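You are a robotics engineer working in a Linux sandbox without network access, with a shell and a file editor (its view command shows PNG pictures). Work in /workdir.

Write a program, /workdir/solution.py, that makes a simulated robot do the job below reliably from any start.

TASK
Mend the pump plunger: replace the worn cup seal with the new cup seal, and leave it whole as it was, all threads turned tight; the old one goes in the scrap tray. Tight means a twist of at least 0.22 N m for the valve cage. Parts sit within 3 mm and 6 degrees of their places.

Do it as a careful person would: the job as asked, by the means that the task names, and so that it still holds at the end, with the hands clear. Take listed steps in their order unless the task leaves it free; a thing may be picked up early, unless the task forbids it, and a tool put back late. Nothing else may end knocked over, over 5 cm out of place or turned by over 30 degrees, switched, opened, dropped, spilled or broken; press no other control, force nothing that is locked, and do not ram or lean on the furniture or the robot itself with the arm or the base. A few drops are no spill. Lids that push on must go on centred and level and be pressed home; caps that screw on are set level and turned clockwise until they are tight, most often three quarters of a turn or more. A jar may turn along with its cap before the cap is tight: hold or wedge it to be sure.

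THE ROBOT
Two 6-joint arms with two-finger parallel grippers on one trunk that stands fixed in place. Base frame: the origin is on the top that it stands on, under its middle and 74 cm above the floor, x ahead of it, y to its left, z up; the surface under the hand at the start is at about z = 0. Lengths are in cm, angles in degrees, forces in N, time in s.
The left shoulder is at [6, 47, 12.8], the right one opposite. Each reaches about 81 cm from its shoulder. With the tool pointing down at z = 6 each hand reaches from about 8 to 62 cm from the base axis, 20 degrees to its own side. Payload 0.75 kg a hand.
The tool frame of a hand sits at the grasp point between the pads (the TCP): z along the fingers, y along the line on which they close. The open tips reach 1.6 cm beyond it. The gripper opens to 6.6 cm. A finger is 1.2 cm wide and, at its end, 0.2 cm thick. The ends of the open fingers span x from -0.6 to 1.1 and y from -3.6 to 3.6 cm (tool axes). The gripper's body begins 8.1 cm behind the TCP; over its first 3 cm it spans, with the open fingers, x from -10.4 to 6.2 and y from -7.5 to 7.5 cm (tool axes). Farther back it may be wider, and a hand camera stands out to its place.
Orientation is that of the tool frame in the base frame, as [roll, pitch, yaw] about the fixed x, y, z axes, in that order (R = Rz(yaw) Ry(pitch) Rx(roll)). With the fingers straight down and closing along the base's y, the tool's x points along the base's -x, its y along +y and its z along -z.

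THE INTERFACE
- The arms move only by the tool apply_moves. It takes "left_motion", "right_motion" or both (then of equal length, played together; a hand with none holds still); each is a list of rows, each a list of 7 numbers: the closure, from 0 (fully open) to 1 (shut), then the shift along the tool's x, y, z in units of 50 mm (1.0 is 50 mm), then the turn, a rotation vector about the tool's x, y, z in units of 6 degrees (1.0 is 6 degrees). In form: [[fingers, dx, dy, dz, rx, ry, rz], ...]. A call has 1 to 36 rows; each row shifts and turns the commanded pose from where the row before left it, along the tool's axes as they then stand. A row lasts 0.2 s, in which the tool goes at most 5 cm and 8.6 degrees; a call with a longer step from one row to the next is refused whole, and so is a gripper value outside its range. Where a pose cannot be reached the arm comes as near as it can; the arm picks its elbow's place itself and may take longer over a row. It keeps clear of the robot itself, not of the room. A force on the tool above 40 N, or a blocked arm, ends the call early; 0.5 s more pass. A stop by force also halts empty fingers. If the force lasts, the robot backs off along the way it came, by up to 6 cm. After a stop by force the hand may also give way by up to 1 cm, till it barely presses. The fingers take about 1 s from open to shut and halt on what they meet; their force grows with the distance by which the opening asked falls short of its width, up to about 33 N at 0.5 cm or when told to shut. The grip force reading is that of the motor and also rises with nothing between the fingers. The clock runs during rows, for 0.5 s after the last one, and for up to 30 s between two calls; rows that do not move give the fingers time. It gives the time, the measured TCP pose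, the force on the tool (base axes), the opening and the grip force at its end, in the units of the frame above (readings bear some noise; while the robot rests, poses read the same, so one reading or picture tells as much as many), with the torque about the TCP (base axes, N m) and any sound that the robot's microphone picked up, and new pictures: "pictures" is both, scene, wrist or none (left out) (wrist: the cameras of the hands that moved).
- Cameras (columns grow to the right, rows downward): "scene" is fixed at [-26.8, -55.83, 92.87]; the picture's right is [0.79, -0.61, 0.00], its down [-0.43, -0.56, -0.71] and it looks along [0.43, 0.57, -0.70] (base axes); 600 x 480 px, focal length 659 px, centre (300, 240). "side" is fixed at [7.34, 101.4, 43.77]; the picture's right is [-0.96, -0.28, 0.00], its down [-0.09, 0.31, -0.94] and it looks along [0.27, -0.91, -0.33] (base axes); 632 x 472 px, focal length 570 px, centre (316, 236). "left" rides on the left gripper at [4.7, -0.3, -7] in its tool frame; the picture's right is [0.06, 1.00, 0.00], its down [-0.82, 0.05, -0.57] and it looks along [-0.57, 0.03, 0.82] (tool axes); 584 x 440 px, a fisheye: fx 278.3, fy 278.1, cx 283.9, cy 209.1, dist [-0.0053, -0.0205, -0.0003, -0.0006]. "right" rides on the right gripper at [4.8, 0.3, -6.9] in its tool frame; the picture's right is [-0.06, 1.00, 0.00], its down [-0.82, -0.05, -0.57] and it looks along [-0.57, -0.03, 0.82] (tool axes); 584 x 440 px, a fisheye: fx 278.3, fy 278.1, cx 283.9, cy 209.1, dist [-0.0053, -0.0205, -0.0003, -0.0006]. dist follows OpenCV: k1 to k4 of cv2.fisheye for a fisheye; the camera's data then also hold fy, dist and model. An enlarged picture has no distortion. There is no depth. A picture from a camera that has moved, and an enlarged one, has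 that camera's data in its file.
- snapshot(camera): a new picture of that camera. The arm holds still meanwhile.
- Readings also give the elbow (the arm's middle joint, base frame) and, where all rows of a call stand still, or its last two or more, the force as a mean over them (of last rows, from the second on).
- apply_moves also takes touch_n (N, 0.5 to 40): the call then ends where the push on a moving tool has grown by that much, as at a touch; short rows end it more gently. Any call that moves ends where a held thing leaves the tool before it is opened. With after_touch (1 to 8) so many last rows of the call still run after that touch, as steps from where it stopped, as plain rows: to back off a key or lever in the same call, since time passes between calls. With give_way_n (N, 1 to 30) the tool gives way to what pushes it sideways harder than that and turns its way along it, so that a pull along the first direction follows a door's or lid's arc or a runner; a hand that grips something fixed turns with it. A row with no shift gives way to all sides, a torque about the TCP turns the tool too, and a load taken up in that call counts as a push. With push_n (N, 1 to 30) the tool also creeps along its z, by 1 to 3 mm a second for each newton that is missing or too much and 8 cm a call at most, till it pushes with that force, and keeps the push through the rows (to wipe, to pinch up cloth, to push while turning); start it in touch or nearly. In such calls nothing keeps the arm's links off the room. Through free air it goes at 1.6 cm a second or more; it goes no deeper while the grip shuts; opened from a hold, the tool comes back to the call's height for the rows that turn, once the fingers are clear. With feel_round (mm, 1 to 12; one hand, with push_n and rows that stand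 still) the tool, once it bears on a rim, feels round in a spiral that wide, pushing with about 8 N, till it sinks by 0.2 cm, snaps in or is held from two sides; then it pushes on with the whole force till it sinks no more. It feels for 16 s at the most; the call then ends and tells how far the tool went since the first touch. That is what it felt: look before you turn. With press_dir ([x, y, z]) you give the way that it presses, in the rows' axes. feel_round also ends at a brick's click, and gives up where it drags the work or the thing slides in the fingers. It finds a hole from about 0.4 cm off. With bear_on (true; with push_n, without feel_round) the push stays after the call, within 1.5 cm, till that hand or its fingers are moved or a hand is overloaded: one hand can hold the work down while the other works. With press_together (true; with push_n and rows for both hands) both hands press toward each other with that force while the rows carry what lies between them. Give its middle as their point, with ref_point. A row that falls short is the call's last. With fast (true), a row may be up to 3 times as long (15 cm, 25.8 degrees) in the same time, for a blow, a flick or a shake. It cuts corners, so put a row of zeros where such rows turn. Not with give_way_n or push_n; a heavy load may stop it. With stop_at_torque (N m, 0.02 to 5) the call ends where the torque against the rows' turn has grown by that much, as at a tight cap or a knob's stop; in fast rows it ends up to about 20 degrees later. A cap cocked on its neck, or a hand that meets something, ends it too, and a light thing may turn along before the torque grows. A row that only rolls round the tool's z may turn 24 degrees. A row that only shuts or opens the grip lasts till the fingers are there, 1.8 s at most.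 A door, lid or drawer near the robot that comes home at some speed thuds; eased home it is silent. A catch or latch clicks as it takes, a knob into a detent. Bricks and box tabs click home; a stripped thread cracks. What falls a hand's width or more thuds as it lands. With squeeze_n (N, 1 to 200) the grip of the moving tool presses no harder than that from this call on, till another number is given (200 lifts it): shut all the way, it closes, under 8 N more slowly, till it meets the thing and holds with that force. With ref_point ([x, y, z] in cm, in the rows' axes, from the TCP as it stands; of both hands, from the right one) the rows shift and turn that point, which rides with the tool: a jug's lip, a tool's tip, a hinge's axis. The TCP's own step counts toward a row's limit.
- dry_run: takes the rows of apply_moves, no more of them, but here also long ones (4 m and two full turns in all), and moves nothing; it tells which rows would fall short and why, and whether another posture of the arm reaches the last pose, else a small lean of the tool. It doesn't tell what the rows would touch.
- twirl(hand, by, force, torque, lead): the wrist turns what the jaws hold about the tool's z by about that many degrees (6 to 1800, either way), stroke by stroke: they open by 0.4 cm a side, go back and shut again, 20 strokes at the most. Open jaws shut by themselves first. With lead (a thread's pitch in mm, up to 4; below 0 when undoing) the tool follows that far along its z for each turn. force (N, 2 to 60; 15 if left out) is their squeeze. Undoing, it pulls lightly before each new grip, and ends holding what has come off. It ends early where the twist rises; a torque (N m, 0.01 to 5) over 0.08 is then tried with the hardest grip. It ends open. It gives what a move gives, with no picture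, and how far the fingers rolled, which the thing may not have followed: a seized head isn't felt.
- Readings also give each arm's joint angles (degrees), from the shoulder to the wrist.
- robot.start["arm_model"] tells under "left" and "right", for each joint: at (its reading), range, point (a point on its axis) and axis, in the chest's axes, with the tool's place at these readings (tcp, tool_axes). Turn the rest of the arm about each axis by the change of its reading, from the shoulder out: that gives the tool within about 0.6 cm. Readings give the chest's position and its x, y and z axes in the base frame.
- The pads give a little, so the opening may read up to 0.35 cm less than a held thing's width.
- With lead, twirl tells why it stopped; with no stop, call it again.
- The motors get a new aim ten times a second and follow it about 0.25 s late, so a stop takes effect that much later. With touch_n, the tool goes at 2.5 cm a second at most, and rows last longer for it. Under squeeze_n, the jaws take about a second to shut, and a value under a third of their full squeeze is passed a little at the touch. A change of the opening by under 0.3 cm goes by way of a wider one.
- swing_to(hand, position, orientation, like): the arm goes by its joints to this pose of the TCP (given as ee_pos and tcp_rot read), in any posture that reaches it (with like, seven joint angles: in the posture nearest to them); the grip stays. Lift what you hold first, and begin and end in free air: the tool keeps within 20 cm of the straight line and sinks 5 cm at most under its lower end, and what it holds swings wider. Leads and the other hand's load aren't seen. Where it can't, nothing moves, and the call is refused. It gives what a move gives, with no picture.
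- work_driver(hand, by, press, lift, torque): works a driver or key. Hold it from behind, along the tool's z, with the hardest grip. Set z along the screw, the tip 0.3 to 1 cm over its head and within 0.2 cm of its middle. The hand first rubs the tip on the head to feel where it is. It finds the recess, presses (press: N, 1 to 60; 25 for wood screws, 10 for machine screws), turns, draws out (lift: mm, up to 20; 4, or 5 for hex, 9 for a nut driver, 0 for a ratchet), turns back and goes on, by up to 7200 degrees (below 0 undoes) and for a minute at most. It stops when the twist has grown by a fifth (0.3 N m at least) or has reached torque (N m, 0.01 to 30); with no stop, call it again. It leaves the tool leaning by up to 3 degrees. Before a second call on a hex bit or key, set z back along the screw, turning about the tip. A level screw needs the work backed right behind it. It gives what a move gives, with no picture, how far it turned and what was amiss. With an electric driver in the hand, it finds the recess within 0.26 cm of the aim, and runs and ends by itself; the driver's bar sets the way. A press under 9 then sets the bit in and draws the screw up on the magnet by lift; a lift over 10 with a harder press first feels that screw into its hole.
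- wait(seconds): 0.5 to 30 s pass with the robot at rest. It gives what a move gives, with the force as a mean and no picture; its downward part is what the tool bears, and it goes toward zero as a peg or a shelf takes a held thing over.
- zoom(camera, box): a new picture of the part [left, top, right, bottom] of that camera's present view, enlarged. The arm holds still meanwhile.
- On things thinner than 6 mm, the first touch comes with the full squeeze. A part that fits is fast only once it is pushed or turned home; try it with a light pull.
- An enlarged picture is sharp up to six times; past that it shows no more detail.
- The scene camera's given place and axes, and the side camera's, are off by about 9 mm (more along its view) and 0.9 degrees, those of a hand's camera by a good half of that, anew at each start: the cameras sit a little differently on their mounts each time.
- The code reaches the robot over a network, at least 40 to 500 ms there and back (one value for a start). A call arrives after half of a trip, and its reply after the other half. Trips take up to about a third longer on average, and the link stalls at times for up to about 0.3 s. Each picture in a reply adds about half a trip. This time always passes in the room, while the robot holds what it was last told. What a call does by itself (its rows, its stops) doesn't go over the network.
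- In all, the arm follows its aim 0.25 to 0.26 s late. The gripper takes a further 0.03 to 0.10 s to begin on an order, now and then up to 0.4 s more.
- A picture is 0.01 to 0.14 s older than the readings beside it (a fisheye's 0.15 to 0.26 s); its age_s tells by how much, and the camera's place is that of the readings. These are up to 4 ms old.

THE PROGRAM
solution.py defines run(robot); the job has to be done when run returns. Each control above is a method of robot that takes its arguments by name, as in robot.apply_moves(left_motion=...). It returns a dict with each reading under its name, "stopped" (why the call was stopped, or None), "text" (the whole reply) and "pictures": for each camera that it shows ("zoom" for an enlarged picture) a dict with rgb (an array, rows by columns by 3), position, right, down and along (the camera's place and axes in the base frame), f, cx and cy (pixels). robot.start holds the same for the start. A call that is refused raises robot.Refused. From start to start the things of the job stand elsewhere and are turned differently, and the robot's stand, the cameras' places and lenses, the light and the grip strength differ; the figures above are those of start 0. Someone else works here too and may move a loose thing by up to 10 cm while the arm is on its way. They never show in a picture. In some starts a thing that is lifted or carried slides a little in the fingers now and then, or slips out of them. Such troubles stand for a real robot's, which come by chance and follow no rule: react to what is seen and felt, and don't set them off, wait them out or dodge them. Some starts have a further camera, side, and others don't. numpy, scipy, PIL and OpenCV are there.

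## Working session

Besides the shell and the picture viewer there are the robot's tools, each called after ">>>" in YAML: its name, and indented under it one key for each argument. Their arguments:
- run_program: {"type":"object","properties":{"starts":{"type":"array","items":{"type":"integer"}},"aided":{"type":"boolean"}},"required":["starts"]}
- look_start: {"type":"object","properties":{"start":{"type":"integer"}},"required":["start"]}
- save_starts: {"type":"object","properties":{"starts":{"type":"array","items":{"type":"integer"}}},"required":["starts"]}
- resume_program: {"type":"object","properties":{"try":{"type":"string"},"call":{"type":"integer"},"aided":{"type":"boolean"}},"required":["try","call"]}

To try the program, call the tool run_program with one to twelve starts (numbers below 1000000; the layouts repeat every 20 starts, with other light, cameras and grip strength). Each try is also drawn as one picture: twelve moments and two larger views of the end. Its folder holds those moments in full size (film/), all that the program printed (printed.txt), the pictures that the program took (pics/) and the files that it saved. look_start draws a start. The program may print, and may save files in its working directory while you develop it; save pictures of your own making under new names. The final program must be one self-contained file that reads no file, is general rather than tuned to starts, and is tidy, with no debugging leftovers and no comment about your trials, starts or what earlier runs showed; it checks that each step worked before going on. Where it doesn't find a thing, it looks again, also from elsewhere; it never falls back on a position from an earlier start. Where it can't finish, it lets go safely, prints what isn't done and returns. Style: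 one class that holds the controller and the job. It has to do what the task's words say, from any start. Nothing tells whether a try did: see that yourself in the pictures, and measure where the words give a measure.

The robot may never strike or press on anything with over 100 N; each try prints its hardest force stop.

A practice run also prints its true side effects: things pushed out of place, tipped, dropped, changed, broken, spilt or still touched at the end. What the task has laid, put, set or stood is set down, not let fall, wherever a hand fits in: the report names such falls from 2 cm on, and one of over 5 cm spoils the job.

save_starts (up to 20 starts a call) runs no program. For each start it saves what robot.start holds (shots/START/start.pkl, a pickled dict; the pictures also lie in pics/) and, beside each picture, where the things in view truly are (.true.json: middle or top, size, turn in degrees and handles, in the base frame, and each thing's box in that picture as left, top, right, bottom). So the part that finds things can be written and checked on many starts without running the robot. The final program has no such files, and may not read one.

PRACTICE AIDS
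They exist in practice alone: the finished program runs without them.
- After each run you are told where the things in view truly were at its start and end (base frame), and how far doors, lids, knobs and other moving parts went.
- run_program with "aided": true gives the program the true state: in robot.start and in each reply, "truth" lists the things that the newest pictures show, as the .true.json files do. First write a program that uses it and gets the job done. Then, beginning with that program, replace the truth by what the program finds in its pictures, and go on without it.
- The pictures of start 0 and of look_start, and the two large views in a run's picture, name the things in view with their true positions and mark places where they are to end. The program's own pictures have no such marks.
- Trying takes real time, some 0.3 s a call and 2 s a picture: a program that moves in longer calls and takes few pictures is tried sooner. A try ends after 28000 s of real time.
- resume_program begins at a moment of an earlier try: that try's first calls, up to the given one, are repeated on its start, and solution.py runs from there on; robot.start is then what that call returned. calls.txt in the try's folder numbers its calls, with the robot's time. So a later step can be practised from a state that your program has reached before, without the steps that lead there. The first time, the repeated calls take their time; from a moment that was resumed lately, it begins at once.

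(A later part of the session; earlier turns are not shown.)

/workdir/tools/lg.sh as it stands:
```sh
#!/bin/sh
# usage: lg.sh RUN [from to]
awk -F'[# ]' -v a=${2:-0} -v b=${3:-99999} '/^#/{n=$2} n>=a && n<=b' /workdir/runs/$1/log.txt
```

```bash
cd /workdir && for r in runs/010_*; do echo "== $r"; grep -E "STOP|WIGGLE|wiggle|NONE|BAD|TORQUE|False|TEXT|find" $r/log.txt | grep -v -E "settle|comes_free|pull_tight" | cut -c1-170 | head -14; done
```

```text
== runs/010_start0
#45 > = spot_tray False
#391 > . l n21 t668 [31.03 4.84 16.12] tilt [0.3 -0.4] lag [-0.41 -0.08 0.25] F [-5.2, 6.9, 0.2] Mz -0.28 op 2.92 33.0 j6 -135.3 STOP stopped in row 21 (left hand): the t
#397 > TORQUE [-0.36, -0.12, 0.43]
== runs/010_start1
#373 > . l n25 t549 [21.39 5.21 16.08] tilt [-0.1 0.1] lag [-0.14 0.11 0.2 ] F [1.2, 0.7, 1.3] Mz -0.52 op 2.91 33.3 j6 -15.4 STOP stopped in row 17 (left hand): the torq
#379 > TORQUE [-0.05, -0.23, 0.5]
== runs/010_start13
#380 > . r n21 t705 [30.49 -5.14 16.08] tilt [-0.3 -0.3] lag [0.28 0.06 0.73] F [-1.6, 1.4, -0.5] Mz -0.46 op 2.92 29.6 j6 76.1 STOP stopped in row 18 (right hand): the t
#388 > TORQUE [0.3, 0.0, 0.45]
== runs/010_start15
#369 > . r n20 t540 [25.82 -0.1 16.45] tilt [0.1 0. ] lag [-0.19 -0.05 1.07] F [1.2, 6.6, 2.8] Mz -0.42 op 2.88 32.7 j6 133.1 STOP stopped in row 20 (right hand): the tor
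#373 > TORQUE [0.31, -0.2, 0.43]
== runs/010_start17
#233 >> FIT new seal NONE share 0.00/1 | true [21.55 -10.56 0.85] tilt 0 | true [39.08 16.92 0.85] tilt 0
#233 > = pick_loose False
#236 >>> FIT new seal NONE share 0.52/20 | true [21.55 -10.56 0.85] tilt 0 | true [39.08 16.92 0.85] tilt 0
#236 >> = spot_part False
#425 > . l n21 t656 [30.22 5.16 16.31] tilt [0.1 0. ] lag [-0.13 0.03 -0.39] F [-0.8, 3.0, -2.2] Mz -0.49 op 2.93 33.0 j6 -131.6 STOP stopped in row 21 (left hand): the t
#431 > TORQUE [-0.33, 0.11, 0.48]
== runs/010_start18
#45 > = spot_tray False
#377 > . l n21 t537 [30.38 9.99 16.43] tilt [-0.1 -0.2] lag [-0.12 -0.33 0.01] F [-2.6, 4.3, 0.4] Mz -0.5 op 2.89 33.0 j6 -134.2 STOP stopped in row 21 (left hand): the t
#383 > TORQUE [0.25, 0.42, 0.47]
== runs/010_start2
#371 > . l n20 t619 [25.63 4.89 16.17] tilt [0.2 0.2] lag [0.08 0.01 -0.03] F [2.9, -4.8, 4.2] Mz -0.47 op 2.89 32.9 j6 -135.3 STOP stopped in row 20 (left hand): the tor
#377 > TORQUE [-0.19, -0.35, 0.49]
== runs/010_start3
#382 > . l n21 t617 [29.8 4.77 16.23] tilt [-0.2 -0. ] lag [0.14 -0.15 1.07] F [0.7, 0.2, 0.8] Mz -0.5 op 2.91 25.4 j6 -135.8 STOP stopped in row 21 (left hand): the torq
#388 > TORQUE [0.26, 0.41, 0.52]
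== runs/010_start4
#376 > . l n21 t664 [30.81 9.69 16.35] tilt [0.2 -0.5] lag [-0.27 0.25 0.37] F [-0.2, -0.8, 1.4] Mz -0.5 op 2.94 32.2 j6 -141.6 STOP stopped in row 21 (left hand): the to
#382 > TORQUE [-0.39, 0.07, 0.49]
== runs/010_start5
#340 > . r n21 t481 [30.14 -4.8 16.36] tilt [0.1 -0.5] lag [-0.13 0.2 -0.47] F [-5.4, -8.3, -6.6] Mz -0.35 op 2.93 33.3 j6 137.5 STOP stopped in row 21 (right hand): the 
#348 > TORQUE [0.29, -0.43, 0.56]
== runs/010_start6
#195 >> FIT new seal NONE share 0.00/1 | true [6.66 23.22 0.7 ] tilt 0 | true [32.13 -22.78 0.7 ] tilt 0
#195 > = pick_loose False
#261 >> . r n12 t364 [20.05 0.84 13.5 ] tilt [-0.1 -1.3] lag [-4.95 -5.96 3.81] F [-5.5, -16.6, -3.2] Mz 0.01 op 2.25 0.0 j6 -0.6 STOP stopped in row 8 (right hand): the 
#270 >> = grip_at False
#270 > = pick_loose False
#329 >> WIGGLE right
#415 > . r n21 t584 [15.44 -5.35 16.24] tilt [0. 0.5] lag [-0.49 -0.27 0.28] F [0.6, 0.6, 1.3] Mz -0.41 op 2.91 31.0 j6 134.1 STOP stopped in row 21 (right hand): the tor
#421 > TORQUE [-0.03, -0.34, 0.55]
== runs/010_start7
#48 >>> FIT new seal NONE share 0.28/20 | true [16.41 26.58 0.77] tilt 0 | true [30.56 10.35 7.57] tilt 0
#48 >> = spot_part False
#52 >>> FIT new seal [16.52 27.35 -0.46] tilt 3 in tool [-39.73 22.99 30.76] [-1. -2.] share 1.00/1 | err [0.14 0.78 -0.53] true tilt 0 BAD
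#150 >>> . l n17 t218 [30.75 10.12 15.38] tilt [-0.2 0.2] lag [-0.12 -0.05 2.45] F [2.9, -5.7, 4.1] Mz 0.03 op 2.26 0.0 j6 1.0 STOP stopped in row 16 (left hand): the hel
#224 > = pick_loose False
#390 > . l n20 t573 [30.69 10.29 16.35] tilt [0.5 -0.4] lag [-0.26 0.27 0.87] F [-2.0, 3.3, 0.1] Mz -0.42 op 2.89 32.1 j6 -134.7 STOP stopped in row 20 (left hand): the t
#396 > TORQUE [0.57, 0.17, 0.53]
```

```bash
cd /workdir && tools/lg.sh 010_start6 250 340 | cut -c1-200
```

```text
#250 >> . r n10 t352 [24.29 6.33 5.74] tilt [0.3 -0.6] lag [-0.03 0.02 -0.03] F [-8.9, -23.1, -2.4] Mz 0.03 op 6.61 0.0 j6 -0.4
#251 >> . r n2 t353 [24.14 6.39 5.53] tilt [-0.1 -0.4] lag [0.02 0.12 1.73] F [6.9, 18.5, 0.9] Mz -0.01 op 6.61 0.1 j6 -0.4
#252 >> FIT spacer [24.01 6.07 0.06] tilt 0 in tool [0.34 -0.05 5.51] [0. -0.] share 0.99/1 | err [0.02 -0.08 0.06] true tilt 0
#252 >> GRIP_AT right spacer [24.13 6.36 3.06]
#253 >>> . r n5 t355 [24.31 6.2 3.63] tilt [-0. -0.3] lag [-0.21 0.15 0.08] F [-0.7, 1.0, 3.7] Mz 0.05 op 6.61 0.2 j6 0.7
#254 >>> . r n2 t356 [24.32 6.31 3.02] tilt [0. -0.2] lag [-0.47 0.11 -0.32] F [1.9, 3.5, 5.3] Mz 0.05 op 6.61 0.1 j6 0.7
#255 >>> . r n2 t357 [24.16 6.31 2.98] tilt [0. -0.2] lag [-0.49 0.14 -0.13] F [1.7, 1.4, 3.5] Mz 0.06 op 6.61 0.1 j6 0.8
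#256 >>> . r n2 t358 [24.05 6.27 2.85] tilt [-0.3 -0.6] lag [-0.38 0.18 -0.01] F [-7.6, -20.6, 0.3] Mz -0.03 op 4.68 30.7 j6 0.8
#258 >>> . r n4 t360 [24.01 6.23 3.58] tilt [-0.7 -1.1] lag [-0.1 0.52 2.71] F [-0.7, -2.8, -8.1] Mz 0.01 op 4.68 31.6 j6 0.5
#259 > FIT spacer [23.78 6.06 0.76] tilt 1 in tool [0.21 -0. 2.86] [0. -0.] share 0.98/1 | err [-0. -0.07 0.06] true tilt 1
#260 > SLIDE_ON right
#261 >> . r n12 t364 [20.05 0.84 13.5 ] tilt [-0.1 -1.3] lag [-4.95 -5.96 3.81] F [-5.5, -16.6, -3.2] Mz 0.01 op 2.25 0.0 j6 -0.6 STOP stopped in row 8 (right hand): the held thing left the tool; the 
#261 > RELEASE right
#262 >> . r n2 t365 [20.14 1.02 13.46] tilt [0. -1.2] lag [-0.1 -0.18 0.04] F [-3.8, -10.8, -0.8] Mz 0.0 op 6.6 0.0 j6 -0.6
#262 > = release spacer
#262 > FIND spacer
#263 >> . r n8 t368 [18.38 -5.01 21.68] tilt [0.2 0.1] lag [-0.19 -0.56 1.34] F [5.2, 17.6, 2.6] Mz -0.01 op 6.6 0.0 j6 -0.6
#263 >> SPOT_PART right spacer
#265 >>> FIT spacer [23.99 5.96 -0.11] tilt 0 in tool [-12. -2.3 21.86] [0. -0.] share 0.92/1 | err [-0.01 0.1 -0.11] true tilt 0
#265 > PICK_LOOSE spacer
#265 >> CHOOSE spacer
#265 >> = choose ['right', array([24.07, 6.23, 2.89])]
#266 >> . r n12 t371 [24.15 6.69 5.47] tilt [0.1 0.9] lag [-0.07 -0.41 0.07] F [-9.0, -22.1, -2.6] Mz -0.04 op 6.6 0.0 j6 -3.2
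#267 >> . r n2 t372 [24.11 6.38 4.92] tilt [0.1 0.2] lag [0.03 -0.28 1.99] F [6.7, 20.2, 0.0] Mz -0.02 op 6.6 0.1 j6 -3.7
#268 >> FIT spacer [23.97 5.8 0.05] tilt 0 in tool [0.61 -0.14 4.88] [-0. -0.] share 0.99/1 | err [-0.03 -0.05 0.05] true tilt 0
#268 >> GRIP_AT right spacer [24.06 6.1 3.05]
#269 >>> . r n4 t374 [24.26 6.57 4.58] tilt [0.4 0.9] lag [-0.11 -0.5 0.28] F [3.7, 9.2, 4.0] Mz -0.01 op 6.6 0.0 j6 -3.8
#270 >>> . r n2 t374 [24.17 6.62 6.08] tilt [0. 0.7] lag [0.01 -0.31 1.59] F [-4.0, -8.9, -6.1] Mz 0.02 op 6.6 0.1 j6 -3.8
#270 >> = grip_at False
#270 > = pick_loose False
#270 > FIND spacer
#271 >> . r n10 t377 [22.24 0.33 21.27] tilt [0.1 0.1] lag [-0.18 -0.51 2.35] F [-0.8, 1.9, -7.5] Mz -0.02 op 6.6 0.1 j6 -1.1
#271 >> SPOT_PART right spacer
#273 >>> FIT spacer [23.98 5.81 0.22] tilt 0 in tool [-5.63 0.06 21.12] [-0. -0.] share 0.97/1 | err [-0.01 -0.04 0.22] true tilt 0
#273 > PICK_LOOSE spacer
#273 >> CHOOSE spacer
#273 >> = choose ['right', array([24.06, 6.1 , 3.22])]
#274 >> . r n10 t380 [24.19 6.43 5.94] tilt [-0.2 0.5] lag [-0.15 -0.14 -0.08] F [-6.3, -16.9, 0.0] Mz 0.02 op 6.6 0.1 j6 -4.9
#275 >> . r n2 t381 [24.31 6.43 5.87] tilt [0.2 0.5] lag [-0.32 -0.25 1.4 ] F [7.3, 17.5, 0.8] Mz 0.0 op 6.6 0.0 j6 -4.9
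#276 >> FIT spacer [24.02 5.78 0.1 ] tilt 0 in tool [0.8 0.04 5.77] [-1. -0.] share 1.00/1 | err [0.02 -0.06 0.09] true tilt 0
#277 >> . r n2 t382 [24.16 6.17 4.71] tilt [-0. -0.1] lag [-0.3 -0.05 2.17] F [10.2, 27.1, 0.0] Mz 0.01 op 6.6 0.0 j6 -6.7
#277 >> GRIP_AT right spacer [24.08 6.09 3.09]
#278 >>> . r n4 t384 [24.15 6.29 3.98] tilt [0.4 0.5] lag [-0.33 -0.17 0.4 ] F [-4.9, -13.5, -1.7] Mz -0.02 op 6.6 0.0 j6 -7.0
#279 >>> . r n2 t384 [23.99 6.24 2.8 ] tilt [-0.4 -0.3] lag [-0.2 -0.34 -0.26] F [-2.1, -3.8, 4.3] Mz 0.09 op 6.6 0.1 j6 -7.0
#280 >>> . r n2 t386 [24.12 6.14 2.58] tilt [-0. -0.5] lag [-0.12 -0.12 1.69] F [4.9, 11.8, -1.3] Mz 0.04 op 6.6 0.0 j6 -6.5
#281 >>> . r n2 t386 [24.09 6.09 2.61] tilt [-0.1 -0.6] lag [-0.17 -0.17 2.09] F [7.1, 19.1, -3.7] Mz -0.04 op 6.6 0.0 j6 -6.9
#282 >>> . r n2 t388 [23.96 5.83 2.75] tilt [-0.3 -0.7] lag [-0.06 0.07 2.27] F [7.9, 24.4, -1.6] Mz 0.03 op 6.6 0.0 j6 -6.9
#283 >>> . r n2 t389 [24.23 6.4 3.67] tilt [0.3 0.6] lag [-0.07 0.04 1.68] F [-2.6, -8.1, -5.7] Mz -0.03 op 6.6 0.0 j6 -6.9
#284 >>> . r n2 t390 [24.19 6.3 3.32] tilt [0.3 0.5] lag [-0.19 -0.15 0.9 ] F [-2.1, -4.8, -1.7] Mz 0.01 op 6.6 0.1 j6 -6.6
#285 >>> . r n2 t391 [24.19 6.31 3.33] tilt [0.3 0.5] lag [-0.19 -0.16 0.89] F [-0.9, -4.3, 0.5] Mz -0.01 op 4.68 31.1 j6 -6.6
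#287 >>> . r n4 t393 [24.19 6.36 4.75] tilt [0.1 0.1] lag [-0.16 0.02 2.03] F [-3.4, -7.5, -7.2] Mz -0.03 op 4.68 30.8 j6 -6.5
#288 > FIT spacer [23.96 5.83 1.45] tilt 1 in tool [0.61 0. 3.33] [-1. -0.] share 1.00/1 | err [-0.03 -0.01 0.05] true tilt 0
#289 > SLIDE_ON right
#290 >> . r n11 t397 [15.72 -4.33 16.1 ] tilt [0.3 0.7] lag [-0.42 -0.49 1.75] F [5.9, 16.8, 0.9] Mz 0.03 op 4.68 31.6 j6 -1.0
#291 >> FIT spacer [15.51 -4.83 12.78] tilt 0 in tool [0.58 0.01 3.35] [-0. -0.] share 0.99/1 | err [0.03 -0.03 0.08] true tilt 0
#293 >> . r n2 t400 [15.43 -4.44 15.64] tilt [0.4 1. ] lag [-0.31 -0.43 1.68] F [5.3, 17.2, 0.5] Mz 0.02 op 4.68 30.7 j6 -0.7
#294 >> . r n2 t400 [15.42 -4.56 15.57] tilt [0.4 0.9] lag [-0.27 -0.48 1.7 ] F [3.3, 11.7, -2.8] Mz -0.03 op 4.68 31.1 j6 -0.9
#295 >> . r n2 t402 [15.39 -4.69 15.58] tilt [0.5 0.5] lag [-0.2 -0.23 1.22] F [0.4, -1.6, -6.0] Mz -0.01 op 4.68 30.9 j6 -0.7
#296 >> . r n4 t403 [15.46 -4.43 14.33] tilt [0.5 1. ] lag [-0.15 -0.25 -0.18] F [-0.9, -3.6, 4.1] Mz 0.02 op 4.68 30.4 j6 -0.8
#297 >> . r n4 t404 [15.53 -4.42 13.13] tilt [0.4 0.7] lag [-0.21 -0.28 -0.11] F [0.5, 0.1, 4.8] Mz 0.03 op 4.68 30.9 j6 -1.0
#298 >> . r n3 t405 [15.52 -4.55 12.09] tilt [0.3 0.5] lag [-0.27 -0.17 -0.23] F [1.4, -0.4, 6.8] Mz 0.03 op 4.68 31.0 j6 -0.7
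#299 >> . r n4 t407 [15.48 -4.63 11.08] tilt [0.4 0.5] lag [-0.31 -0.09 -0.34] F [0.7, -3.6, 7.6] Mz 0.06 op 4.69 31.0 j6 -0.7
#300 >> . r n4 t408 [15.48 -4.64 9.89] tilt [0.3 0.1] lag [-0.36 -0.04 -0.27] F [1.1, -3.8, 8.2] Mz 0.03 op 4.69 31.1 j6 -0.7
#301 >> . r n4 t410 [15.47 -4.66 8.62] tilt [0.3 0.1] lag [-0.43 -0.06 -0.17] F [1.1, -4.5, 7.1] Mz 0.07 op 4.69 31.0 j6 -0.7
#302 >> . r n3 t411 [15.46 -4.67 7.6 ] tilt [0.3 -0. ] lag [-0.47 -0.07 -0.26] F [2.0, -4.2, 12.2] Mz 0.08 op 4.69 31.0 j6 -1.2
#302 >> LEAVE right [15.4 -4.67 7.7 ]
#302 >>> RELEASE right
#303 >>>> . r n2 t412 [15.18 -4.32 7.41] tilt [0. 0.9] lag [-0.21 -0.42 -0.08] F [0.2, 1.3, 5.8] Mz 0.01 op 6.57 0.1 j6 -1.1
#303 >>> = release spacer
#304 >>> FIT spacer [15.22 -5.3 4.23] tilt 1 in tool [1.05 -0.37 3.2 ] [-1. -0.] share 0.95/1 | err [-0.06 -0.08 0.03] true tilt 0
#305 >>> . r n7 t414 [15.55 -4.32 14.57] tilt [0.2 0.5] lag [-0.05 -0.37 1.85] F [-0.1, 1.7, -7.2] Mz -0.03 op 6.57 0.0 j6 -1.0
#305 MOVE sound seal stem
#305 > PICK_LOOSE sound seal
#305 >> CHOOSE sound seal
#305 >> = choose ['right', array([32.33, -22.66, 1.94])]
#306 >> . r n16 t418 [32.29 -22.09 4.19] tilt [-0.5 1. ] lag [-0.06 -0.67 0.04] F [0.3, 2.1, 5.8] Mz 0.04 op 6.57 0.0 j6 -1.1
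#307 >> . r n3 t419 [32.26 -22.64 3.89] tilt [-0.6 0.3] lag [0.08 -0.53 1.22] F [9.0, 8.1, -5.0] Mz -0.03 op 6.57 0.1 j6 -1.1
#308 >> FIT sound seal [32.04 -22.9 0.04] tilt 0 in tool [0.3 -0.16 3.89] [0. 0.] share 1.00/1 | err [-0.08 -0.12 0.04] true tilt 0
#308 >> GRIP_AT right sound seal [32.27 -22.7 1.99]
#309 >>> . r n4 t421 [32.46 -22.51 2.28] tilt [-0. 0.7] lag [-0.11 -0.52 -0.07] F [0.2, 1.1, 5.7] Mz 0.03 op 6.57 0.0 j6 -1.1
#310 >>> . r n2 t422 [32.33 -22.73 1.75] tilt [-0.1 0.2] lag [-0.18 -0.39 -0.09] F [2.3, -0.2, 5.2] Mz 0.03 op 6.57 0.1 j6 -0.7
#311 >>> . r n2 t422 [32.21 -22.58 1.71] tilt [-0.2 0.4] lag [0.05 -0.25 1. ] F [6.6, 3.7, -6.1] Mz 0.12 op 6.57 0.0 j6 -0.3
#312 >>> . r n2 t424 [32.21 -22.64 1.78] tilt [-0.1 0.3] lag [0.2 -0.28 1.21] F [8.0, 6.9, -6.7] Mz -0.07 op 6.57 0.1 j6 -0.5
#313 >>> . r n2 t424 [32.14 -22.8 1.82] tilt [-0.5 -0.1] lag [0.43 -0.11 1.41] F [-0.7, 2.3, -8.9] Mz -0.08 op 6.57 0.0 j6 -0.7
#314 >>> . r n2 t426 [32.34 -22.67 1.97] tilt [-0.1 0.5] lag [0.5 -0.02 1.42] F [3.5, 3.1, -6.0] Mz 0.01 op 6.57 0.1 j6 -1.1
#315 >>> . r n2 t427 [32.53 -22.65 2.02] tilt [0.4 0.6] lag [0.31 -0.03 1.37] F [6.4, 5.1, -0.8] Mz -0.01 op 5.05 31.5 j6 -1.0
#317 >>> . r n4 t430 [32.5 -22.61 3.36] tilt [0.2 0.5] lag [0.18 -0.07 1.39] F [0.1, -0.3, -9.2] Mz -0.03 op 5.05 31.1 j6 -0.9
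#318 > FIT sound seal [32.16 -22.84 1.36] tilt 1 in tool [0.42 -0.01 2.02] [0. 0.] share 1.00/1 | err [0.03 -0.06 -0.04] true tilt 0
#319 > SLIDE_ON right
#320 >> . r n15 t434 [15.78 -4.65 15.49] tilt [1. 0.6] lag [-0.16 -0.1 0.04] F [-2.3, -13.9, -4.4] Mz -0.06 op 5.05 30.8 j6 -0.5
#321 >> FIT sound seal [15.65 -4.97 13.47] tilt 2 in tool [0.41 -0.01 2.04] [0. 0.] share 0.98/1 | err [-0.05 0.03 -0.03] true tilt 1
#323 >> . r n3 t437 [15.4 -4.52 14.35] tilt [-0.2 0.7] lag [-0.02 -0.32 -0.32] F [0.1, 1.7, 5.7] Mz 0.01 op 5.05 30.9 j6 -1.2
#324 >> . r n2 t438 [15.36 -4.66 14.07] tilt [-0.6 -0.1] lag [0. -0.43 -0.06] F [-2.9, -8.0, -2.6] Mz -0.04 op 5.05 30.6 j6 -1.4
#325 >> . r n2 t439 [15.49 -4.77 14.06] tilt [-0.6 -0.3] lag [-0.1 -0.5 1.25] F [2.2, 11.1, -1.0] Mz -0.04 op 5.05 30.9 j6 -1.6
#326 >> . r n2 t440 [15.44 -4.84 14.12] tilt [-0.7 -0.3] lag [-0.25 -0.45 1.43] F [3.7, 13.2, -2.3] Mz -0.02 op 5.05 31.0 j6 -1.1
#327 >> . r n4 t441 [15.54 -4.53 13.25] tilt [-0.2 1. ] lag [-0.25 -0.31 -0.3 ] F [0.8, 1.2, 5.5] Mz 0.04 op 5.05 30.9 j6 -1.1
#328 >> . r n5 t443 [15.53 -4.48 11.38] tilt [-0.2 0.6] lag [-0.36 -0.42 -0.22] F [1.9, 5.5, 6.4] Mz 0.01 op 5.05 30.8 j6 -1.5
#329 >> . r n4 t444 [15.55 -4.48 11.02] tilt [-0.2 1.4] lag [-0.45 -0.41 -1.13] F [1.6, 2.0, 18.9] Mz 0.11 op 5.05 31.2 j6 -1.8
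#329 >> WIGGLE right
#330 >>> . r n26 t450 [15.43 -4.72 9.48] tilt [-0.5 -0.3] lag [-0.33 -0.18 0.41] F [-1.0, -10.8, -3.8] Mz -0.06 op 5.05 30.7 j6 -1.2
#331 >> . r n2 t451 [15.47 -4.59 9.31] tilt [-0.3 0.2] lag [-0.35 -0.18 0.09] F [1.1, 0.3, 6.3] Mz -0.05 op 5.05 30.8 j6 -1.5
#331 >> LEAVE right [15.38 -4.81 8.99]
#331 >>> RELEASE right
#332 >>>> . r n2 t452 [15.34 -4.38 9.17] tilt [-0.3 0.8] lag [-0.23 -0.38 0.23] F [0.6, 2.1, 2.1] Mz 0.04 op 6.58 0.1 j6 -1.4
#332 >>> = release sound seal
#333 >>> FIT sound seal [15.29 -5.3 6.78] tilt 1 in tool [0.98 -0.26 2.35] [-0. 1.] share 0.86/1 | err [-0. 0.01 -0.02] true tilt 0
#334 >>> . r n5 t454 [15.33 -4.47 14.76] tilt [-0.5 0.1] lag [0.06 -0.33 1.68] F [-0.9, 1.0, -6.4] Mz -0.07 op 6.58 0.0 j6 -1.1
#334 MOVE pressure ring stem
#334 > PICK_LOOSE pressure ring
#334 >> CHOOSE pressure ring
#334 >> = choose ['right', array([29.3 , -13.69, 2.89])]
#335 >> . r n12 t457 [29.45 -13.2 5.17] tilt [0.2 1. ] lag [-0.16 -0.63 -0.32] F [-0.3, 2.4, 5.8] Mz 0.02 op 6.58 0.0 j6 0.8
#336 >> . r n3 t458 [29.28 -13.67 4.87] tilt [0.1 0.3] lag [-0.02 -0.46 0.9 ] F [4.7, 9.9, -1.1] Mz -0.07 op 6.58 0.1 j6 0.8
#337 >> FIT pressure ring [29.14 -13.92 0.08] tilt 0 in tool [0.35 -0.13 4.85] [-0. 0.] share 1.00/1 | err [-0.02 -0.02 0.08] true tilt 0
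#337 >> GRIP_AT right pressure ring [29.31 -13.69 2.93]
#338 >>> . r n4 t459 [29.6 -13.34 3.36] tilt [0.5 0.7] lag [-0.22 -0.67 -0.28] F [0.6, 1.5, 5.8] Mz -0.04 op 6.58 0.1 j6 0.7
#339 >>> . r n2 t460 [29.42 -13.61 2.84] tilt [0.4 0.6] lag [-0.24 -0.53 -0.23] F [2.2, 1.0, 6.6] Mz 0.02 op 6.58 0.1 j6 0.7
#340 >>> . r n2 t461 [29.23 -13.65 2.83] tilt [-0.1 0.5] lag [-0.05 -0.35 0.06] F [-6.2, -8.7, -0.3] Mz 0.01 op 6.58 0.0 j6 0.1
```

```bash
cd /workdir && tools/lg.sh 010_start7 143 232 | grep -v ' \. ' | cut -c1-200; cat runs/010_start7/printed.txt; ls runs/010_start7
```

```text
#150 > RELEASE left
#151 > = release spacer
#151 > FIND spacer
#151 >> LOOK_DOWN_STEM spacer
#153 >>> FIT spacer [30.62 10.37 4.46] tilt 0 in tool [-0.07 0.06 13.27] [0. 0.] share 0.90/1 | err [0.06 -0.07 0.19] true tilt 0
#153 > PICK_OFF_STEM spacer
#153 >> LOOK_DOWN_STEM spacer
#155 >>> FIT spacer [30.59 10.36 4.43] tilt 0 in tool [-0.01 0.16 11.63] [0. -0.] share 0.95/1 | err [0.02 -0.09 0.17] true tilt 0
#155 >> GRIP_AT left spacer [30.73 10.1 7.27]
#165 > FIT spacer [30.51 10.28 13.03] tilt 0 in tool [0.2 -0.01 2.69] [0. 0.] share 0.96/1 | err [0.06 -0.06 0.06] true tilt 0
#166 > SET_DOWN left
#166 >> CHOOSE
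#166 >> = choose ['left', array([18.05, 2.78, 2.69])]
#169 >> FIT spacer [18.04 2.95 1.38] tilt 0 in tool [0.21 -0.01 2.69] [0. 0.] share 0.96/1 | err [0.14 -0.23 0.22] true tilt 0
#172 >> LEAVE left [18.04 2.78 2.69]
#172 >>> RELEASE left
#173 >>> = release spacer
#174 >>> FIT spacer [17.91 2.91 0.24] tilt 0 in tool [0.22 0.02 2.69] [-0. 0.] share 1.00/1 | err [0.12 -0.26 0.18] true tilt 0
#175 MOVE worn seal tray
#175 > PICK_OFF_STEM worn seal
#175 >> LOOK_DOWN_STEM worn seal
#177 >>> FIT worn seal [30.56 10.32 4.1 ] tilt 0 in tool [-0.11 0.13 11.81] [0. -0.] share 0.94/1 | err [-0. -0.03 0.23] true tilt 0
#177 >> GRIP_AT left worn seal [30.73 10.1 5.82]
#187 > FIT worn seal [30.51 10.38 13.36] tilt 1 in tool [0.27 0.01 1.87] [0. -0.] share 0.94/1 | err [0.05 -0.07 0.1 ] true tilt 0
#188 > SET_DOWN left
#188 >> CHOOSE
#188 >> = choose ['left', array([27.1 , -4.26, 1.87])]
#191 >> FIT worn seal [27.02 -4.18 1.48] tilt 0 in tool [0.28 0.01 1.85] [-0. -0.] share 0.97/1 | err [0.19 -0.26 0.21] true tilt 0
#194 >> LEAVE left [27.1 -4.26 1.86]
#194 >>> RELEASE left
#195 >>> = release worn seal
#196 >>> FIT worn seal [26.92 -4.13 0.26] tilt 0 in tool [0.29 0.01 1.84] [-0. -0.] share 0.97/1 | err [0.19 -0.21 0.19] true tilt 0
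#197 > PICK_LOOSE worn seal
#197 >> CHOOSE worn seal
#197 >> = choose ['right', array([27.04, -3.85, 2.21])]
#201 >> FIT worn seal [26.9 -3.88 0.07] tilt 1 in tool [0.17 0.17 4.74] [1. -0.] share 0.93/1 | err [0.17 0.02 0.01] true tilt 0
#201 >> GRIP_AT right worn seal [27.02 -3.64 2.03]
#208 > FIT worn seal [26.78 -4.28 0.66] tilt 0 in tool [0.3 -0.01 1.92] [0. -0.] share 0.97/1 | err [0.17 -0.06 -0. ] true tilt 1
#209 > SCRAP right
#211 >> SPOT_TRAY 0.5
#211 >> TRAY [42. -8.75 0. ] [array([41.98, -8.86, 0.47])]
#211 >> SET_DOWN right
#211 >>> CHOOSE
#211 >>> = choose ['right', array([42.24, -8.57, 2.32])]
#214 >>> FIT worn seal [42.09 -8.84 1.92] tilt 0 in tool [0.3 -0.02 1.91] [-0. -0.] share 0.97/1 | err [0.11 0.02 0.05] true tilt 1
#217 >>> LEAVE right [42.24 -8.57 2.31]
#217 >>>> RELEASE right
#218 >>>> = release worn seal
#219 >>>> FIT worn seal [41.97 -8.56 0.58] tilt 0 in tool [0.25 0.33 1.55] [0. -1.] share 0.97/1 | err [0.18 -0.01 0.11] true tilt 0
#220 MOVE new seal stem
#220 > PICK_LOOSE new seal
#220 >> CHOOSE new seal
#220 >> = choose ['left', array([16.74, 27.11, 1.48])]
#224 >> FIT new seal [16.29 26.4 0.01] tilt 0 in tool [-0.36 -0.4 4.11] [0. -3.] share 1.00/1 | err [-0.12 -0.18 -0.06] true tilt 0
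#224 > = pick_loose False
#224 > FIND new seal
#225 >> SPOT_PART left new seal
#227 >>> FIT new seal [16.37 26.46 -0.06] tilt 1 in tool [-6.35 -0.47 22.41] [-2. -0.] share 1.00/1 | err [-0.04 -0.14 -0.13] true tilt 0
#227 > PICK_LOOSE new seal
#227 >> CHOOSE new seal
#227 >> = choose ['left', array([16.48, 26.14, 1.88])]
#230 >> FIT new seal [16.32 26.43 0.04] tilt 0 in tool [0.21 -0.02 4.25] [1. 0.] share 1.00/1 | err [-0.1 -0.15 -0.02] true tilt 0
#231 >> GRIP_AT left new seal [16.41 26.15 2. ]
The plunger is whole and tight with its new seal; the worn one lies in the scrap tray.
calls.txt
film
film.png
log.pkl
log.txt
pics
printed.txt
solution.py
```

```bash
cd /workdir && for s in 0 15 5; do echo == $s; awk '/SCREW_ON/{f=1} f' runs/010_start$s/log.txt | cut -c1-190 | tail -42 | head -36; done
```

```text
== 0
#359 >> FIT valve cage [30.9 4.91 10.06] tilt 1 in tool [0.2 -0.21 10.17] [-1. 1.] share 0.82/6 | err [0.07 0.05 0. ] true tilt 0
#360 > . l n6 t588 [31. 4.9 20.18] tilt [0.2 0.3] lag [-0.13 -0.22 0.05] F [-11.7, 18.9, -9.2] Mz 0.02 op 6.6 0.0 j6 119.0
#361 > . l n4 t590 [30.98 4.78 18.48] tilt [0. 0.4] lag [-0.41 0.11 1.65] F [14.1, -20.3, 6.6] Mz -0.05 op 6.6 0.2 j6 119.7
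#362 > . l n3 t591 [30.83 4.83 17.56] tilt [0.1 -0.3] lag [-0.29 0.06 1.66] F [11.4, -16.4, 3.2] Mz 0.05 op 6.6 0.0 j6 119.4
#363 > . l n2 t593 [30.86 4.83 17.17] tilt [0.2 -0.3] lag [-0.14 -0.03 0.6 ] F [7.1, -11.3, 6.5] Mz 0.05 op 6.6 0.0 j6 119.4
#364 > . l n2 t595 [30.9 4.83 17.16] tilt [0.2 -0.4] lag [-0.18 -0.03 0.62] F [11.3, -17.6, 10.9] Mz -0.04 op 2.89 32.7 j6 119.4
#366 > . l n22 t602 [30.99 4.87 17.02] tilt [0.2 -0.3] lag [-0.29 -0.08 0.52] F [0.2, -1.0, -0.3] Mz 0.05 op 2.89 33.2 j6 -140.3
#367 > . l n2 t603 [30.95 4.92 17.04] tilt [0.1 -0. ] lag [-0.25 -0.13 0.49] F [-5.3, 9.6, -6.0] Mz 0.04 op 4.61 0.0 j6 -140.7
#368 > . l n11 t606 [30.89 4.83 17.14] tilt [0.3 -0.3] lag [-0.19 -0.04 0.4 ] F [1.8, -1.7, 0.4] Mz 0.0 op 4.61 0.0 j6 99.2
#369 > . l n2 t608 [30.87 4.81 17.02] tilt [0.1 -0.3] lag [-0.17 -0.02 0.51] F [5.7, -9.7, 6.9] Mz -0.01 op 2.9 32.5 j6 99.6
#371 > . l n21 t615 [31.02 4.88 16.89] tilt [0.4 -0.4] lag [-0.33 -0.09 0.41] F [-1.0, 4.2, -0.1] Mz 0.05 op 2.9 33.1 j6 -140.0
#372 > . l n2 t617 [30.97 4.85 16.89] tilt [0.4 -0.4] lag [-0.28 -0.06 0.41] F [0.1, 1.4, -1.2] Mz 0.0 op 4.62 0.0 j6 -140.3
#373 > . l n11 t620 [30.86 4.91 16.89] tilt [0.2 -0.2] lag [-0.17 -0.12 0.4 ] F [-5.6, 9.6, -4.5] Mz 0.04 op 4.62 0.1 j6 98.8
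#374 > . l n2 t622 [30.87 4.84 16.9 ] tilt [0.3 -0.3] lag [-0.18 -0.05 0.4 ] F [-8.0, 12.6, -2.9] Mz 0.04 op 2.92 32.4 j6 99.3
#376 > . l n21 t628 [30.98 4.87 16.75] tilt [0.4 -0.3] lag [-0.31 -0.09 0.32] F [5.6, -7.1, 7.6] Mz 0.05 op 2.92 32.7 j6 -139.9
#377 > . l n2 t630 [30.96 4.86 16.75] tilt [0.4 -0.3] lag [-0.29 -0.08 0.32] F [-1.1, 3.6, -2.4] Mz 0.06 op 4.61 0.0 j6 -140.1
#378 > . l n11 t633 [30.87 4.77 16.63] tilt [0.2 -0.5] lag [-0.2 0.01 0.44] F [7.0, -11.3, 6.2] Mz 0.01 op 4.61 0.1 j6 99.6
#379 > . l n2 t635 [30.83 4.8 16.54] tilt [0.1 -0.4] lag [-0.16 -0.02 0.52] F [-3.3, 4.6, -0.1] Mz 0.0 op 2.94 32.9 j6 100.1
#381 > . l n21 t642 [31.04 4.83 16.42] tilt [0.4 -0.3] lag [-0.38 -0.06 0.42] F [5.0, -4.2, 6.0] Mz 0.02 op 2.94 32.9 j6 -139.9
#382 > . l n2 t643 [31.03 4.82 16.42] tilt [0.3 -0.4] lag [-0.37 -0.04 0.42] F [-1.0, 4.9, -0.9] Mz 0.05 op 4.6 0.0 j6 -140.2
#383 > . l n11 t646 [30.93 4.82 16.42] tilt [0.3 -0.4] lag [-0.27 -0.04 0.42] F [0.0, 0.5, -1.0] Mz 0.01 op 4.6 0.1 j6 99.7
#384 > . l n2 t648 [30.9 4.86 16.45] tilt [0.1 -0.2] lag [-0.24 -0.08 0.38] F [2.7, -2.9, 3.7] Mz -0.02 op 2.91 32.6 j6 100.1
#386 > . l n21 t655 [30.97 4.86 16.31] tilt [0.4 -0.3] lag [-0.33 -0.09 0.3 ] F [4.5, -3.0, 3.8] Mz 0.05 op 2.91 32.8 j6 -139.7
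#387 > . l n2 t656 [30.95 4.85 16.31] tilt [0.3 -0.4] lag [-0.31 -0.07 0.3 ] F [-2.3, 3.7, -1.2] Mz 0.04 op 4.59 0.0 j6 -140.0
#388 > . l n11 t660 [30.83 4.83 16.25] tilt [0.3 -0.2] lag [-0.19 -0.05 0.36] F [-3.8, 7.5, -3.2] Mz 0.01 op 4.59 0.0 j6 99.7
#389 > . l n2 t662 [30.85 4.81 16.26] tilt [0.3 -0.3] lag [-0.21 -0.03 0.35] F [-7.7, 10.0, -1.3] Mz 0.04 op 2.91 32.6 j6 100.5
#391 > . l n21 t668 [31.03 4.84 16.12] tilt [0.3 -0.4] lag [-0.41 -0.08 0.25] F [-5.2, 6.9, 0.2] Mz -0.28 op 2.92 33.0 j6 -135.3 STOP stopped in row 21 (left hand): the torque grew by the am
#391 > PULL_TIGHT left
#392 >> . l n1 t670 [31.03 4.84 16.11] tilt [0.3 -0.4] lag [-0. -0. 0.01] F [1.3, -3.5, 1.6] Mz 0.09 op 2.91 32.1 j6 -135.0
#394 >> . l n1 t672 [31.03 4.84 16.11] tilt [0.3 -0.3] lag [-0. -0. 0.01] F [-1.1, 0.2, 0.2] Mz 0.57 op 2.91 32.3 j6 -135.6
#396 >> . l n1 t674 [31.05 4.85 16.12] tilt [0.3 -0.3] lag [-0.02 -0.01 -0. ] F [-3.9, 5.7, -0.3] Mz 0.63 op 2.91 32.7 j6 -137.4
#397 > TORQUE [-0.36, -0.12, 0.43]
#398 > . l n2 t678 [31.05 4.84 16.12] tilt [0.3 -0.4] lag [-0.02 -0. -0. ] F [-0.2, 2.0, 0.6] Mz 0.04 op 6.58 0.1 j6 -139.5
#399 > . l n4 t679 [30.98 4.92 20.15] tilt [0.4 -0.4] lag [0.1 -0.15 0.04] F [-9.9, 17.0, -8.6] Mz 0.01 op 6.58 0.0 j6 -139.6
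#399 > LOOK_DOWN_STEM valve cage
#400 >> . l n22 t685 [30.84 4.85 20.73] tilt [0.1 -0.2] lag [0.03 -0.19 -0.55] F [-11.1, 19.2, -8.9] Mz -0.01 op 6.58 0.1 j6 0.7
== 15
#336 > . r n6 t467 [25.77 0.03 20.31] tilt [0. -0.] lag [-0.08 0.01 -0.07] F [-7.9, -22.4, -9.3] Mz -0.01 op 6.62 0.2 j6 -121.6
#337 > . r n4 t468 [25.78 0.02 18.73] tilt [-0. -0.4] lag [-0.07 -0.28 1.62] F [9.3, 24.6, 6.5] Mz -0.05 op 6.62 0.0 j6 -122.4
#338 > . r n4 t470 [25.84 -0.07 17.71] tilt [0. 0.] lag [-0.1 -0.22 1.6 ] F [9.1, 23.5, 6.3] Mz -0.03 op 6.62 0.0 j6 -122.4
#339 > . r n2 t470 [25.87 -0.04 17.22] tilt [0. 0.] lag [-0.22 -0.21 1.59] F [8.3, 22.8, 5.9] Mz -0.02 op 6.62 0.0 j6 -122.4
#340 > . r n2 t473 [25.79 -0.11 17.19] tilt [-0.1 0. ] lag [-0.15 -0.14 1.62] F [8.9, 22.4, 5.1] Mz -0.01 op 2.91 33.5 j6 -122.1
#342 > . r n22 t479 [25.85 -0.1 17.08] tilt [0.1 0.1] lag [-0.2 -0.14 1.49] F [6.1, 14.1, 0.9] Mz 0.04 op 2.91 32.6 j6 137.1
#343 > . r n2 t480 [25.77 -0.1 17.07] tilt [-0.1 0.2] lag [-0.12 -0.14 1.5 ] F [4.0, 10.9, 0.1] Mz 0.04 op 4.59 0.0 j6 137.6
#344 > . r n11 t483 [25.78 -0.16 17.04] tilt [-0.1 0.1] lag [-0.13 -0.08 1.53] F [-0.3, -0.7, -6.6] Mz 0.03 op 4.59 0.0 j6 -102.2
#345 > . r n2 t485 [25.81 -0.09 17.06] tilt [0.1 0.3] lag [-0.16 -0.15 1.51] F [7.7, 21.8, 4.0] Mz -0.04 op 2.9 33.1 j6 -102.9
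#347 > . r n21 t490 [25.84 -0.11 16.95] tilt [0.1 0.2] lag [-0.18 -0.13 1.38] F [9.2, 22.6, 5.7] Mz 0.03 op 2.9 32.6 j6 137.2
#348 > . r n2 t492 [25.78 -0.08 16.97] tilt [-0. 0.3] lag [-0.12 -0.16 1.36] F [6.9, 18.1, 4.6] Mz 0.04 op 4.61 0.0 j6 137.7
#349 > . r n11 t494 [25.79 -0.13 17.01] tilt [-0. 0.3] lag [-0.13 -0.11 1.32] F [4.6, 9.7, -0.5] Mz 0.02 op 4.61 0.0 j6 -102.0
#350 > . r n2 t497 [25.84 -0.09 17.04] tilt [0.2 0.4] lag [-0.18 -0.15 1.29] F [-1.3, -3.2, -4.4] Mz 0.01 op 2.91 33.2 j6 -102.7
#352 > . r n21 t503 [25.83 -0.1 16.91] tilt [0.3 0.5] lag [-0.15 -0.14 1.18] F [3.5, 8.8, 0.2] Mz 0.05 op 2.91 32.0 j6 137.1
#353 > . r n2 t504 [25.75 -0.07 16.93] tilt [-0. 0.7] lag [-0.07 -0.17 1.17] F [2.8, 6.7, -1.6] Mz 0.05 op 4.62 0.0 j6 137.5
#354 > . r n11 t507 [25.8 -0.14 17. ] tilt [0.1 0.5] lag [-0.12 -0.1 1.1 ] F [1.3, 2.0, -2.3] Mz -0.02 op 4.62 0.0 j6 -102.0
#355 > . r n2 t508 [25.84 -0.04 16.85] tilt [-0.1 -0.2] lag [-0.11 0.04 -0.2 ] F [-7.9, -19.2, -6.8] Mz -0.02 op 4.62 0.1 j6 -103.7
#356 > . r n2 t510 [25.9 -0.07 16.83] tilt [0.1 -0.3] lag [-0.17 0.07 -0.19] F [0.8, 0.5, 7.0] Mz 0.02 op 2.9 32.1 j6 -103.7
#358 > . r n21 t516 [25.82 -0.02 16.7 ] tilt [-0. -0.2] lag [-0.08 0.02 -0.28] F [2.4, 4.7, 8.7] Mz 0.02 op 2.9 32.3 j6 136.8
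#359 > . r n2 t517 [25.88 -0. 16.64] tilt [0.1 -0.1] lag [-0.14 -0. -0.23] F [2.1, 5.2, 5.4] Mz 0.03 op 4.57 0.0 j6 137.5
#360 > . r n11 t520 [25.87 -0.03 16.35] tilt [0. -0.3] lag [-0.13 0.03 0.06] F [-2.7, -9.4, -2.8] Mz 0.02 op 4.57 0.0 j6 -101.3
#361 > . r n2 t520 [25.82 0.02 16.38] tilt [-0.1 -0.3] lag [-0.2 -0.18 1.61] F [3.2, 7.9, -2.2] Mz -0.01 op 4.57 0.0 j6 -102.8
#362 > . r n2 t522 [25.75 -0.04 16.4 ] tilt [-0.3 -0.4] lag [-0.13 -0.12 1.59] F [7.6, 15.4, 0.6] Mz 0.03 op 2.89 32.2 j6 -103.1
#364 > . r n21 t528 [25.87 -0.17 16.29] tilt [-0.2 -0.2] lag [-0.25 0.02 1.46] F [1.1, -2.4, -2.8] Mz 0.11 op 2.89 32.0 j6 137.0
#365 > . r n2 t529 [25.77 -0.19 16.4 ] tilt [-0.1 -0.3] lag [-0.15 0.03 1.35] F [-0.9, -4.8, -6.7] Mz 0.11 op 4.62 0.0 j6 137.8
#366 > . r n11 t532 [25.78 -0.08 16.56] tilt [-0.1 0. ] lag [-0.15 -0.08 1.19] F [5.2, 11.3, 1.9] Mz -0.03 op 4.62 0.1 j6 -101.5
#367 > . r n2 t534 [25.81 -0.08 16.57] tilt [0. 0.1] lag [-0.18 -0.08 1.18] F [6.1, 14.9, 2.5] Mz -0.05 op 2.88 32.7 j6 -102.1
#369 > . r n20 t540 [25.82 -0.1 16.45] tilt [0.1 0. ] lag [-0.19 -0.05 1.07] F [1.2, 6.6, 2.8] Mz -0.42 op 2.88 32.7 j6 133.1 STOP stopped in row 20 (right hand): the torque grew by the amou
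#369 > PULL_TIGHT right
#370 >> . r n1 t541 [25.82 -0.11 16.45] tilt [0. 0.] lag [0. 0.01 -0. ] F [5.5, 12.8, 7.0] Mz 0.13 op 2.88 32.6 j6 132.9
#372 >> . r n1 t543 [25.82 -0.1 16.45] tilt [0.1 0.1] lag [0. -0. -0.] F [-2.6, -7.3, 0.3] Mz 0.56 op 2.88 33.0 j6 133.3
#373 > TORQUE [0.31, -0.2, 0.43]
#374 > . r n2 t546 [25.82 -0.1 16.46] tilt [0. 0.] lag [0. -0. -0.01] F [-1.3, -3.2, -2.1] Mz 0.01 op 6.63 0.0 j6 135.2
#375 > . r n4 t547 [25.9 -0.12 20.67] tilt [0.4 0.3] lag [-0.04 0.08 -0.51] F [-8.6, -22.3, -9.3] Mz 0.03 op 6.63 0.1 j6 135.2
#375 > LOOK_DOWN_STEM valve cage
#376 >> . r n22 t552 [25.7 -0.07 20.29] tilt [-0.2 0.1] lag [0.02 0.08 -0.56] F [-1.1, -2.6, 1.2] Mz -0.05 op 6.63 0.1 j6 -3.5
== 5
#309 > . r n4 t411 [30.1 -4.72 17.68] tilt [0.1 0. ] lag [-0.1 -0.22 1.18] F [10.1, 17.8, 4.4] Mz 0.0 op 6.61 0.2 j6 -118.1
#310 > . r n2 t412 [30.07 -4.79 16.97] tilt [0. -0.2] lag [-0.11 -0.17 1.35] F [10.1, 18.8, 3.7] Mz -0.02 op 6.61 0.0 j6 -118.1
#311 > . r n2 t414 [30.03 -4.8 16.98] tilt [-0.2 0.3] lag [-0.07 -0.16 1.34] F [10.9, 19.3, 3.3] Mz -0.04 op 2.9 32.7 j6 -117.9
#313 > . r n22 t420 [30.1 -4.87 16.85] tilt [0.1 0.2] lag [-0.12 -0.09 1.23] F [4.9, 9.9, 0.4] Mz 0.11 op 2.9 32.6 j6 141.2
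#314 > . r n2 t422 [30.09 -4.87 16.88] tilt [0.1 0.2] lag [-0.11 -0.09 1.2 ] F [5.2, 7.7, -1.7] Mz 0.01 op 4.6 0.0 j6 141.6
#315 > . r n11 t424 [30.03 -4.84 16.96] tilt [-0.1 0.3] lag [-0.06 -0.12 1.12] F [0.2, -1.4, -5.9] Mz 0.02 op 4.6 0.1 j6 -97.9
#316 > . r n2 t426 [30.08 -4.79 16.96] tilt [-0. 0.5] lag [-0.1 -0.17 1.12] F [4.3, 7.8, -0.4] Mz -0.07 op 2.91 32.4 j6 -98.7
#318 > . r n21 t432 [30.1 -4.82 16.85] tilt [0.2 0.5] lag [-0.11 -0.14 1. ] F [9.3, 16.7, 2.5] Mz 0.02 op 2.91 32.1 j6 140.9
#319 > . r n2 t433 [30.09 -4.84 16.8 ] tilt [0.1 0.5] lag [-0.1 -0.11 1.05] F [8.5, 14.0, 3.2] Mz 0.0 op 4.6 0.0 j6 141.5
#320 > . r n11 t436 [30.09 -4.85 16.84] tilt [0.1 0.5] lag [-0.1 -0.1 1.01] F [2.6, 4.1, -2.5] Mz 0.02 op 4.6 0.0 j6 -98.7
#321 > . r n2 t438 [30.13 -4.83 16.85] tilt [0.2 0.6] lag [-0.14 -0.13 1. ] F [-2.0, -4.1, -7.0] Mz 0.0 op 2.9 32.5 j6 -99.3
#323 > . r n21 t444 [30.1 -4.76 16.74] tilt [0.1 0.7] lag [-0.1 -0.19 0.87] F [5.0, 10.1, 0.1] Mz 0.03 op 2.9 32.7 j6 140.8
#324 > . r n2 t445 [30.08 -4.8 16.76] tilt [0. 0.7] lag [-0.08 -0.15 0.85] F [-0.2, -0.3, -5.0] Mz 0.03 op 4.63 0.0 j6 141.3
#325 > . r n11 t448 [30.1 -4.87 16.69] tilt [0.1 0.6] lag [-0.1 -0.08 0.92] F [4.6, 9.3, 1.5] Mz -0.03 op 4.63 0.1 j6 -98.4
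#326 > . r n2 t449 [30.15 -4.82 16.69] tilt [0.3 0.8] lag [-0.15 -0.13 0.92] F [1.4, 1.7, -1.7] Mz 0.0 op 2.9 32.8 j6 -98.8
#328 > . r n21 t455 [30.11 -4.76 16.62] tilt [0.2 0.9] lag [-0.1 -0.18 0.76] F [0.7, 2.8, -1.6] Mz 0.07 op 2.9 32.4 j6 141.2
#329 > . r n2 t456 [30.09 -4.8 16.63] tilt [0.1 0.8] lag [-0.08 -0.14 0.75] F [1.3, 1.3, -2.9] Mz 0.06 op 4.6 0.0 j6 141.6
#330 > . r n11 t459 [30.1 -4.86 16.59] tilt [0.2 0.6] lag [-0.09 -0.08 0.79] F [7.7, 14.2, 3.8] Mz -0.01 op 4.6 0.1 j6 -98.3
#331 > . r n2 t461 [30.1 -4.8 16.59] tilt [0.2 0.9] lag [-0.09 -0.14 0.79] F [1.9, 4.2, 0.4] Mz -0.04 op 2.9 32.2 j6 -98.9
#333 > . r n21 t467 [30.11 -4.8 16.52] tilt [0.3 0.9] lag [-0.09 -0.14 0.63] F [3.5, 4.2, -0.5] Mz 0.05 op 2.9 32.8 j6 141.2
#334 > . r n2 t468 [30.11 -4.8 16.53] tilt [0.3 0.9] lag [-0.09 -0.14 0.62] F [2.9, 4.1, -0.7] Mz 0.05 op 4.62 0.0 j6 141.7
#335 > . r n11 t471 [30.11 -4.84 16.55] tilt [0.3 0.8] lag [-0.09 -0.1 0.6 ] F [7.5, 11.9, 3.7] Mz 0.0 op 4.62 0.0 j6 -98.2
#336 > . r n2 t472 [30.07 -4.85 16.71] tilt [0.2 0.4] lag [-0.03 0.18 -0.34] F [-7.7, -15.9, -5.0] Mz -0.05 op 4.62 0.1 j6 -99.2
#337 > . r n2 t473 [30.11 -4.74 16.45] tilt [0.3 0. ] lag [-0.11 0.14 -0.33] F [-7.5, -14.4, -3.9] Mz 0.07 op 4.62 0.0 j6 -99.1
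#338 > . r n2 t474 [30.1 -4.77 16.47] tilt [0.2 -0.2] lag [-0.1 0.17 -0.35] F [-8.8, -16.4, -0.7] Mz -0.01 op 2.93 32.4 j6 -99.1
#340 > . r n21 t481 [30.14 -4.8 16.36] tilt [0.1 -0.5] lag [-0.13 0.2 -0.47] F [-5.4, -8.3, -6.6] Mz -0.35 op 2.93 33.3 j6 137.5 STOP stopped in row 21 (right hand): the torque grew by the a
#340 > PULL_TIGHT right
#341 >> . r n1 t481 [30.14 -4.8 16.36] tilt [0.1 -0.5] lag [0. -0. -0.] F [-2.5, -2.9, -2.1] Mz 0.12 op 2.93 32.0 j6 137.3
#343 >> . r n1 t483 [30.14 -4.8 16.36] tilt [0.1 -0.5] lag [0. -0. -0.] F [-5.4, -11.5, -7.5] Mz 0.54 op 2.93 33.0 j6 137.6
#345 >> . r n1 t485 [30.13 -4.78 16.35] tilt [0.1 -0.5] lag [0.01 -0.02 0.01] F [7.7, 10.8, 7.4] Mz 0.6 op 2.93 32.9 j6 139.4
#347 >> . r n1 t487 [30.12 -4.78 16.36] tilt [0. -0.5] lag [0.02 -0.03 -0. ] F [-4.1, -7.2, -5.0] Mz 0.72 op 2.93 33.1 j6 140.7
#348 > TORQUE [0.29, -0.43, 0.56]
#349 > . r n2 t490 [30.12 -4.76 16.37] tilt [-0.1 -0.4] lag [0.02 -0.04 -0.01] F [-4.1, -5.3, -3.8] Mz 0.05 op 6.59 0.0 j6 143.5
#350 > . r n4 t491 [30.1 -4.81 20.55] tilt [0.2 0. ] lag [0.09 0.1 -0.36] F [-8.3, -15.9, -8.5] Mz 0.0 op 6.59 0.1 j6 143.5
#350 > LOOK_DOWN_STEM valve cage
#351 >> . r n23 t496 [30.01 -4.7 19.86] tilt [-0.2 -0.2] lag [0.06 0.03 -0.36] F [-2.4, -2.4, 0.1] Mz 0.01 op 6.59 0.1 j6 0.3
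```

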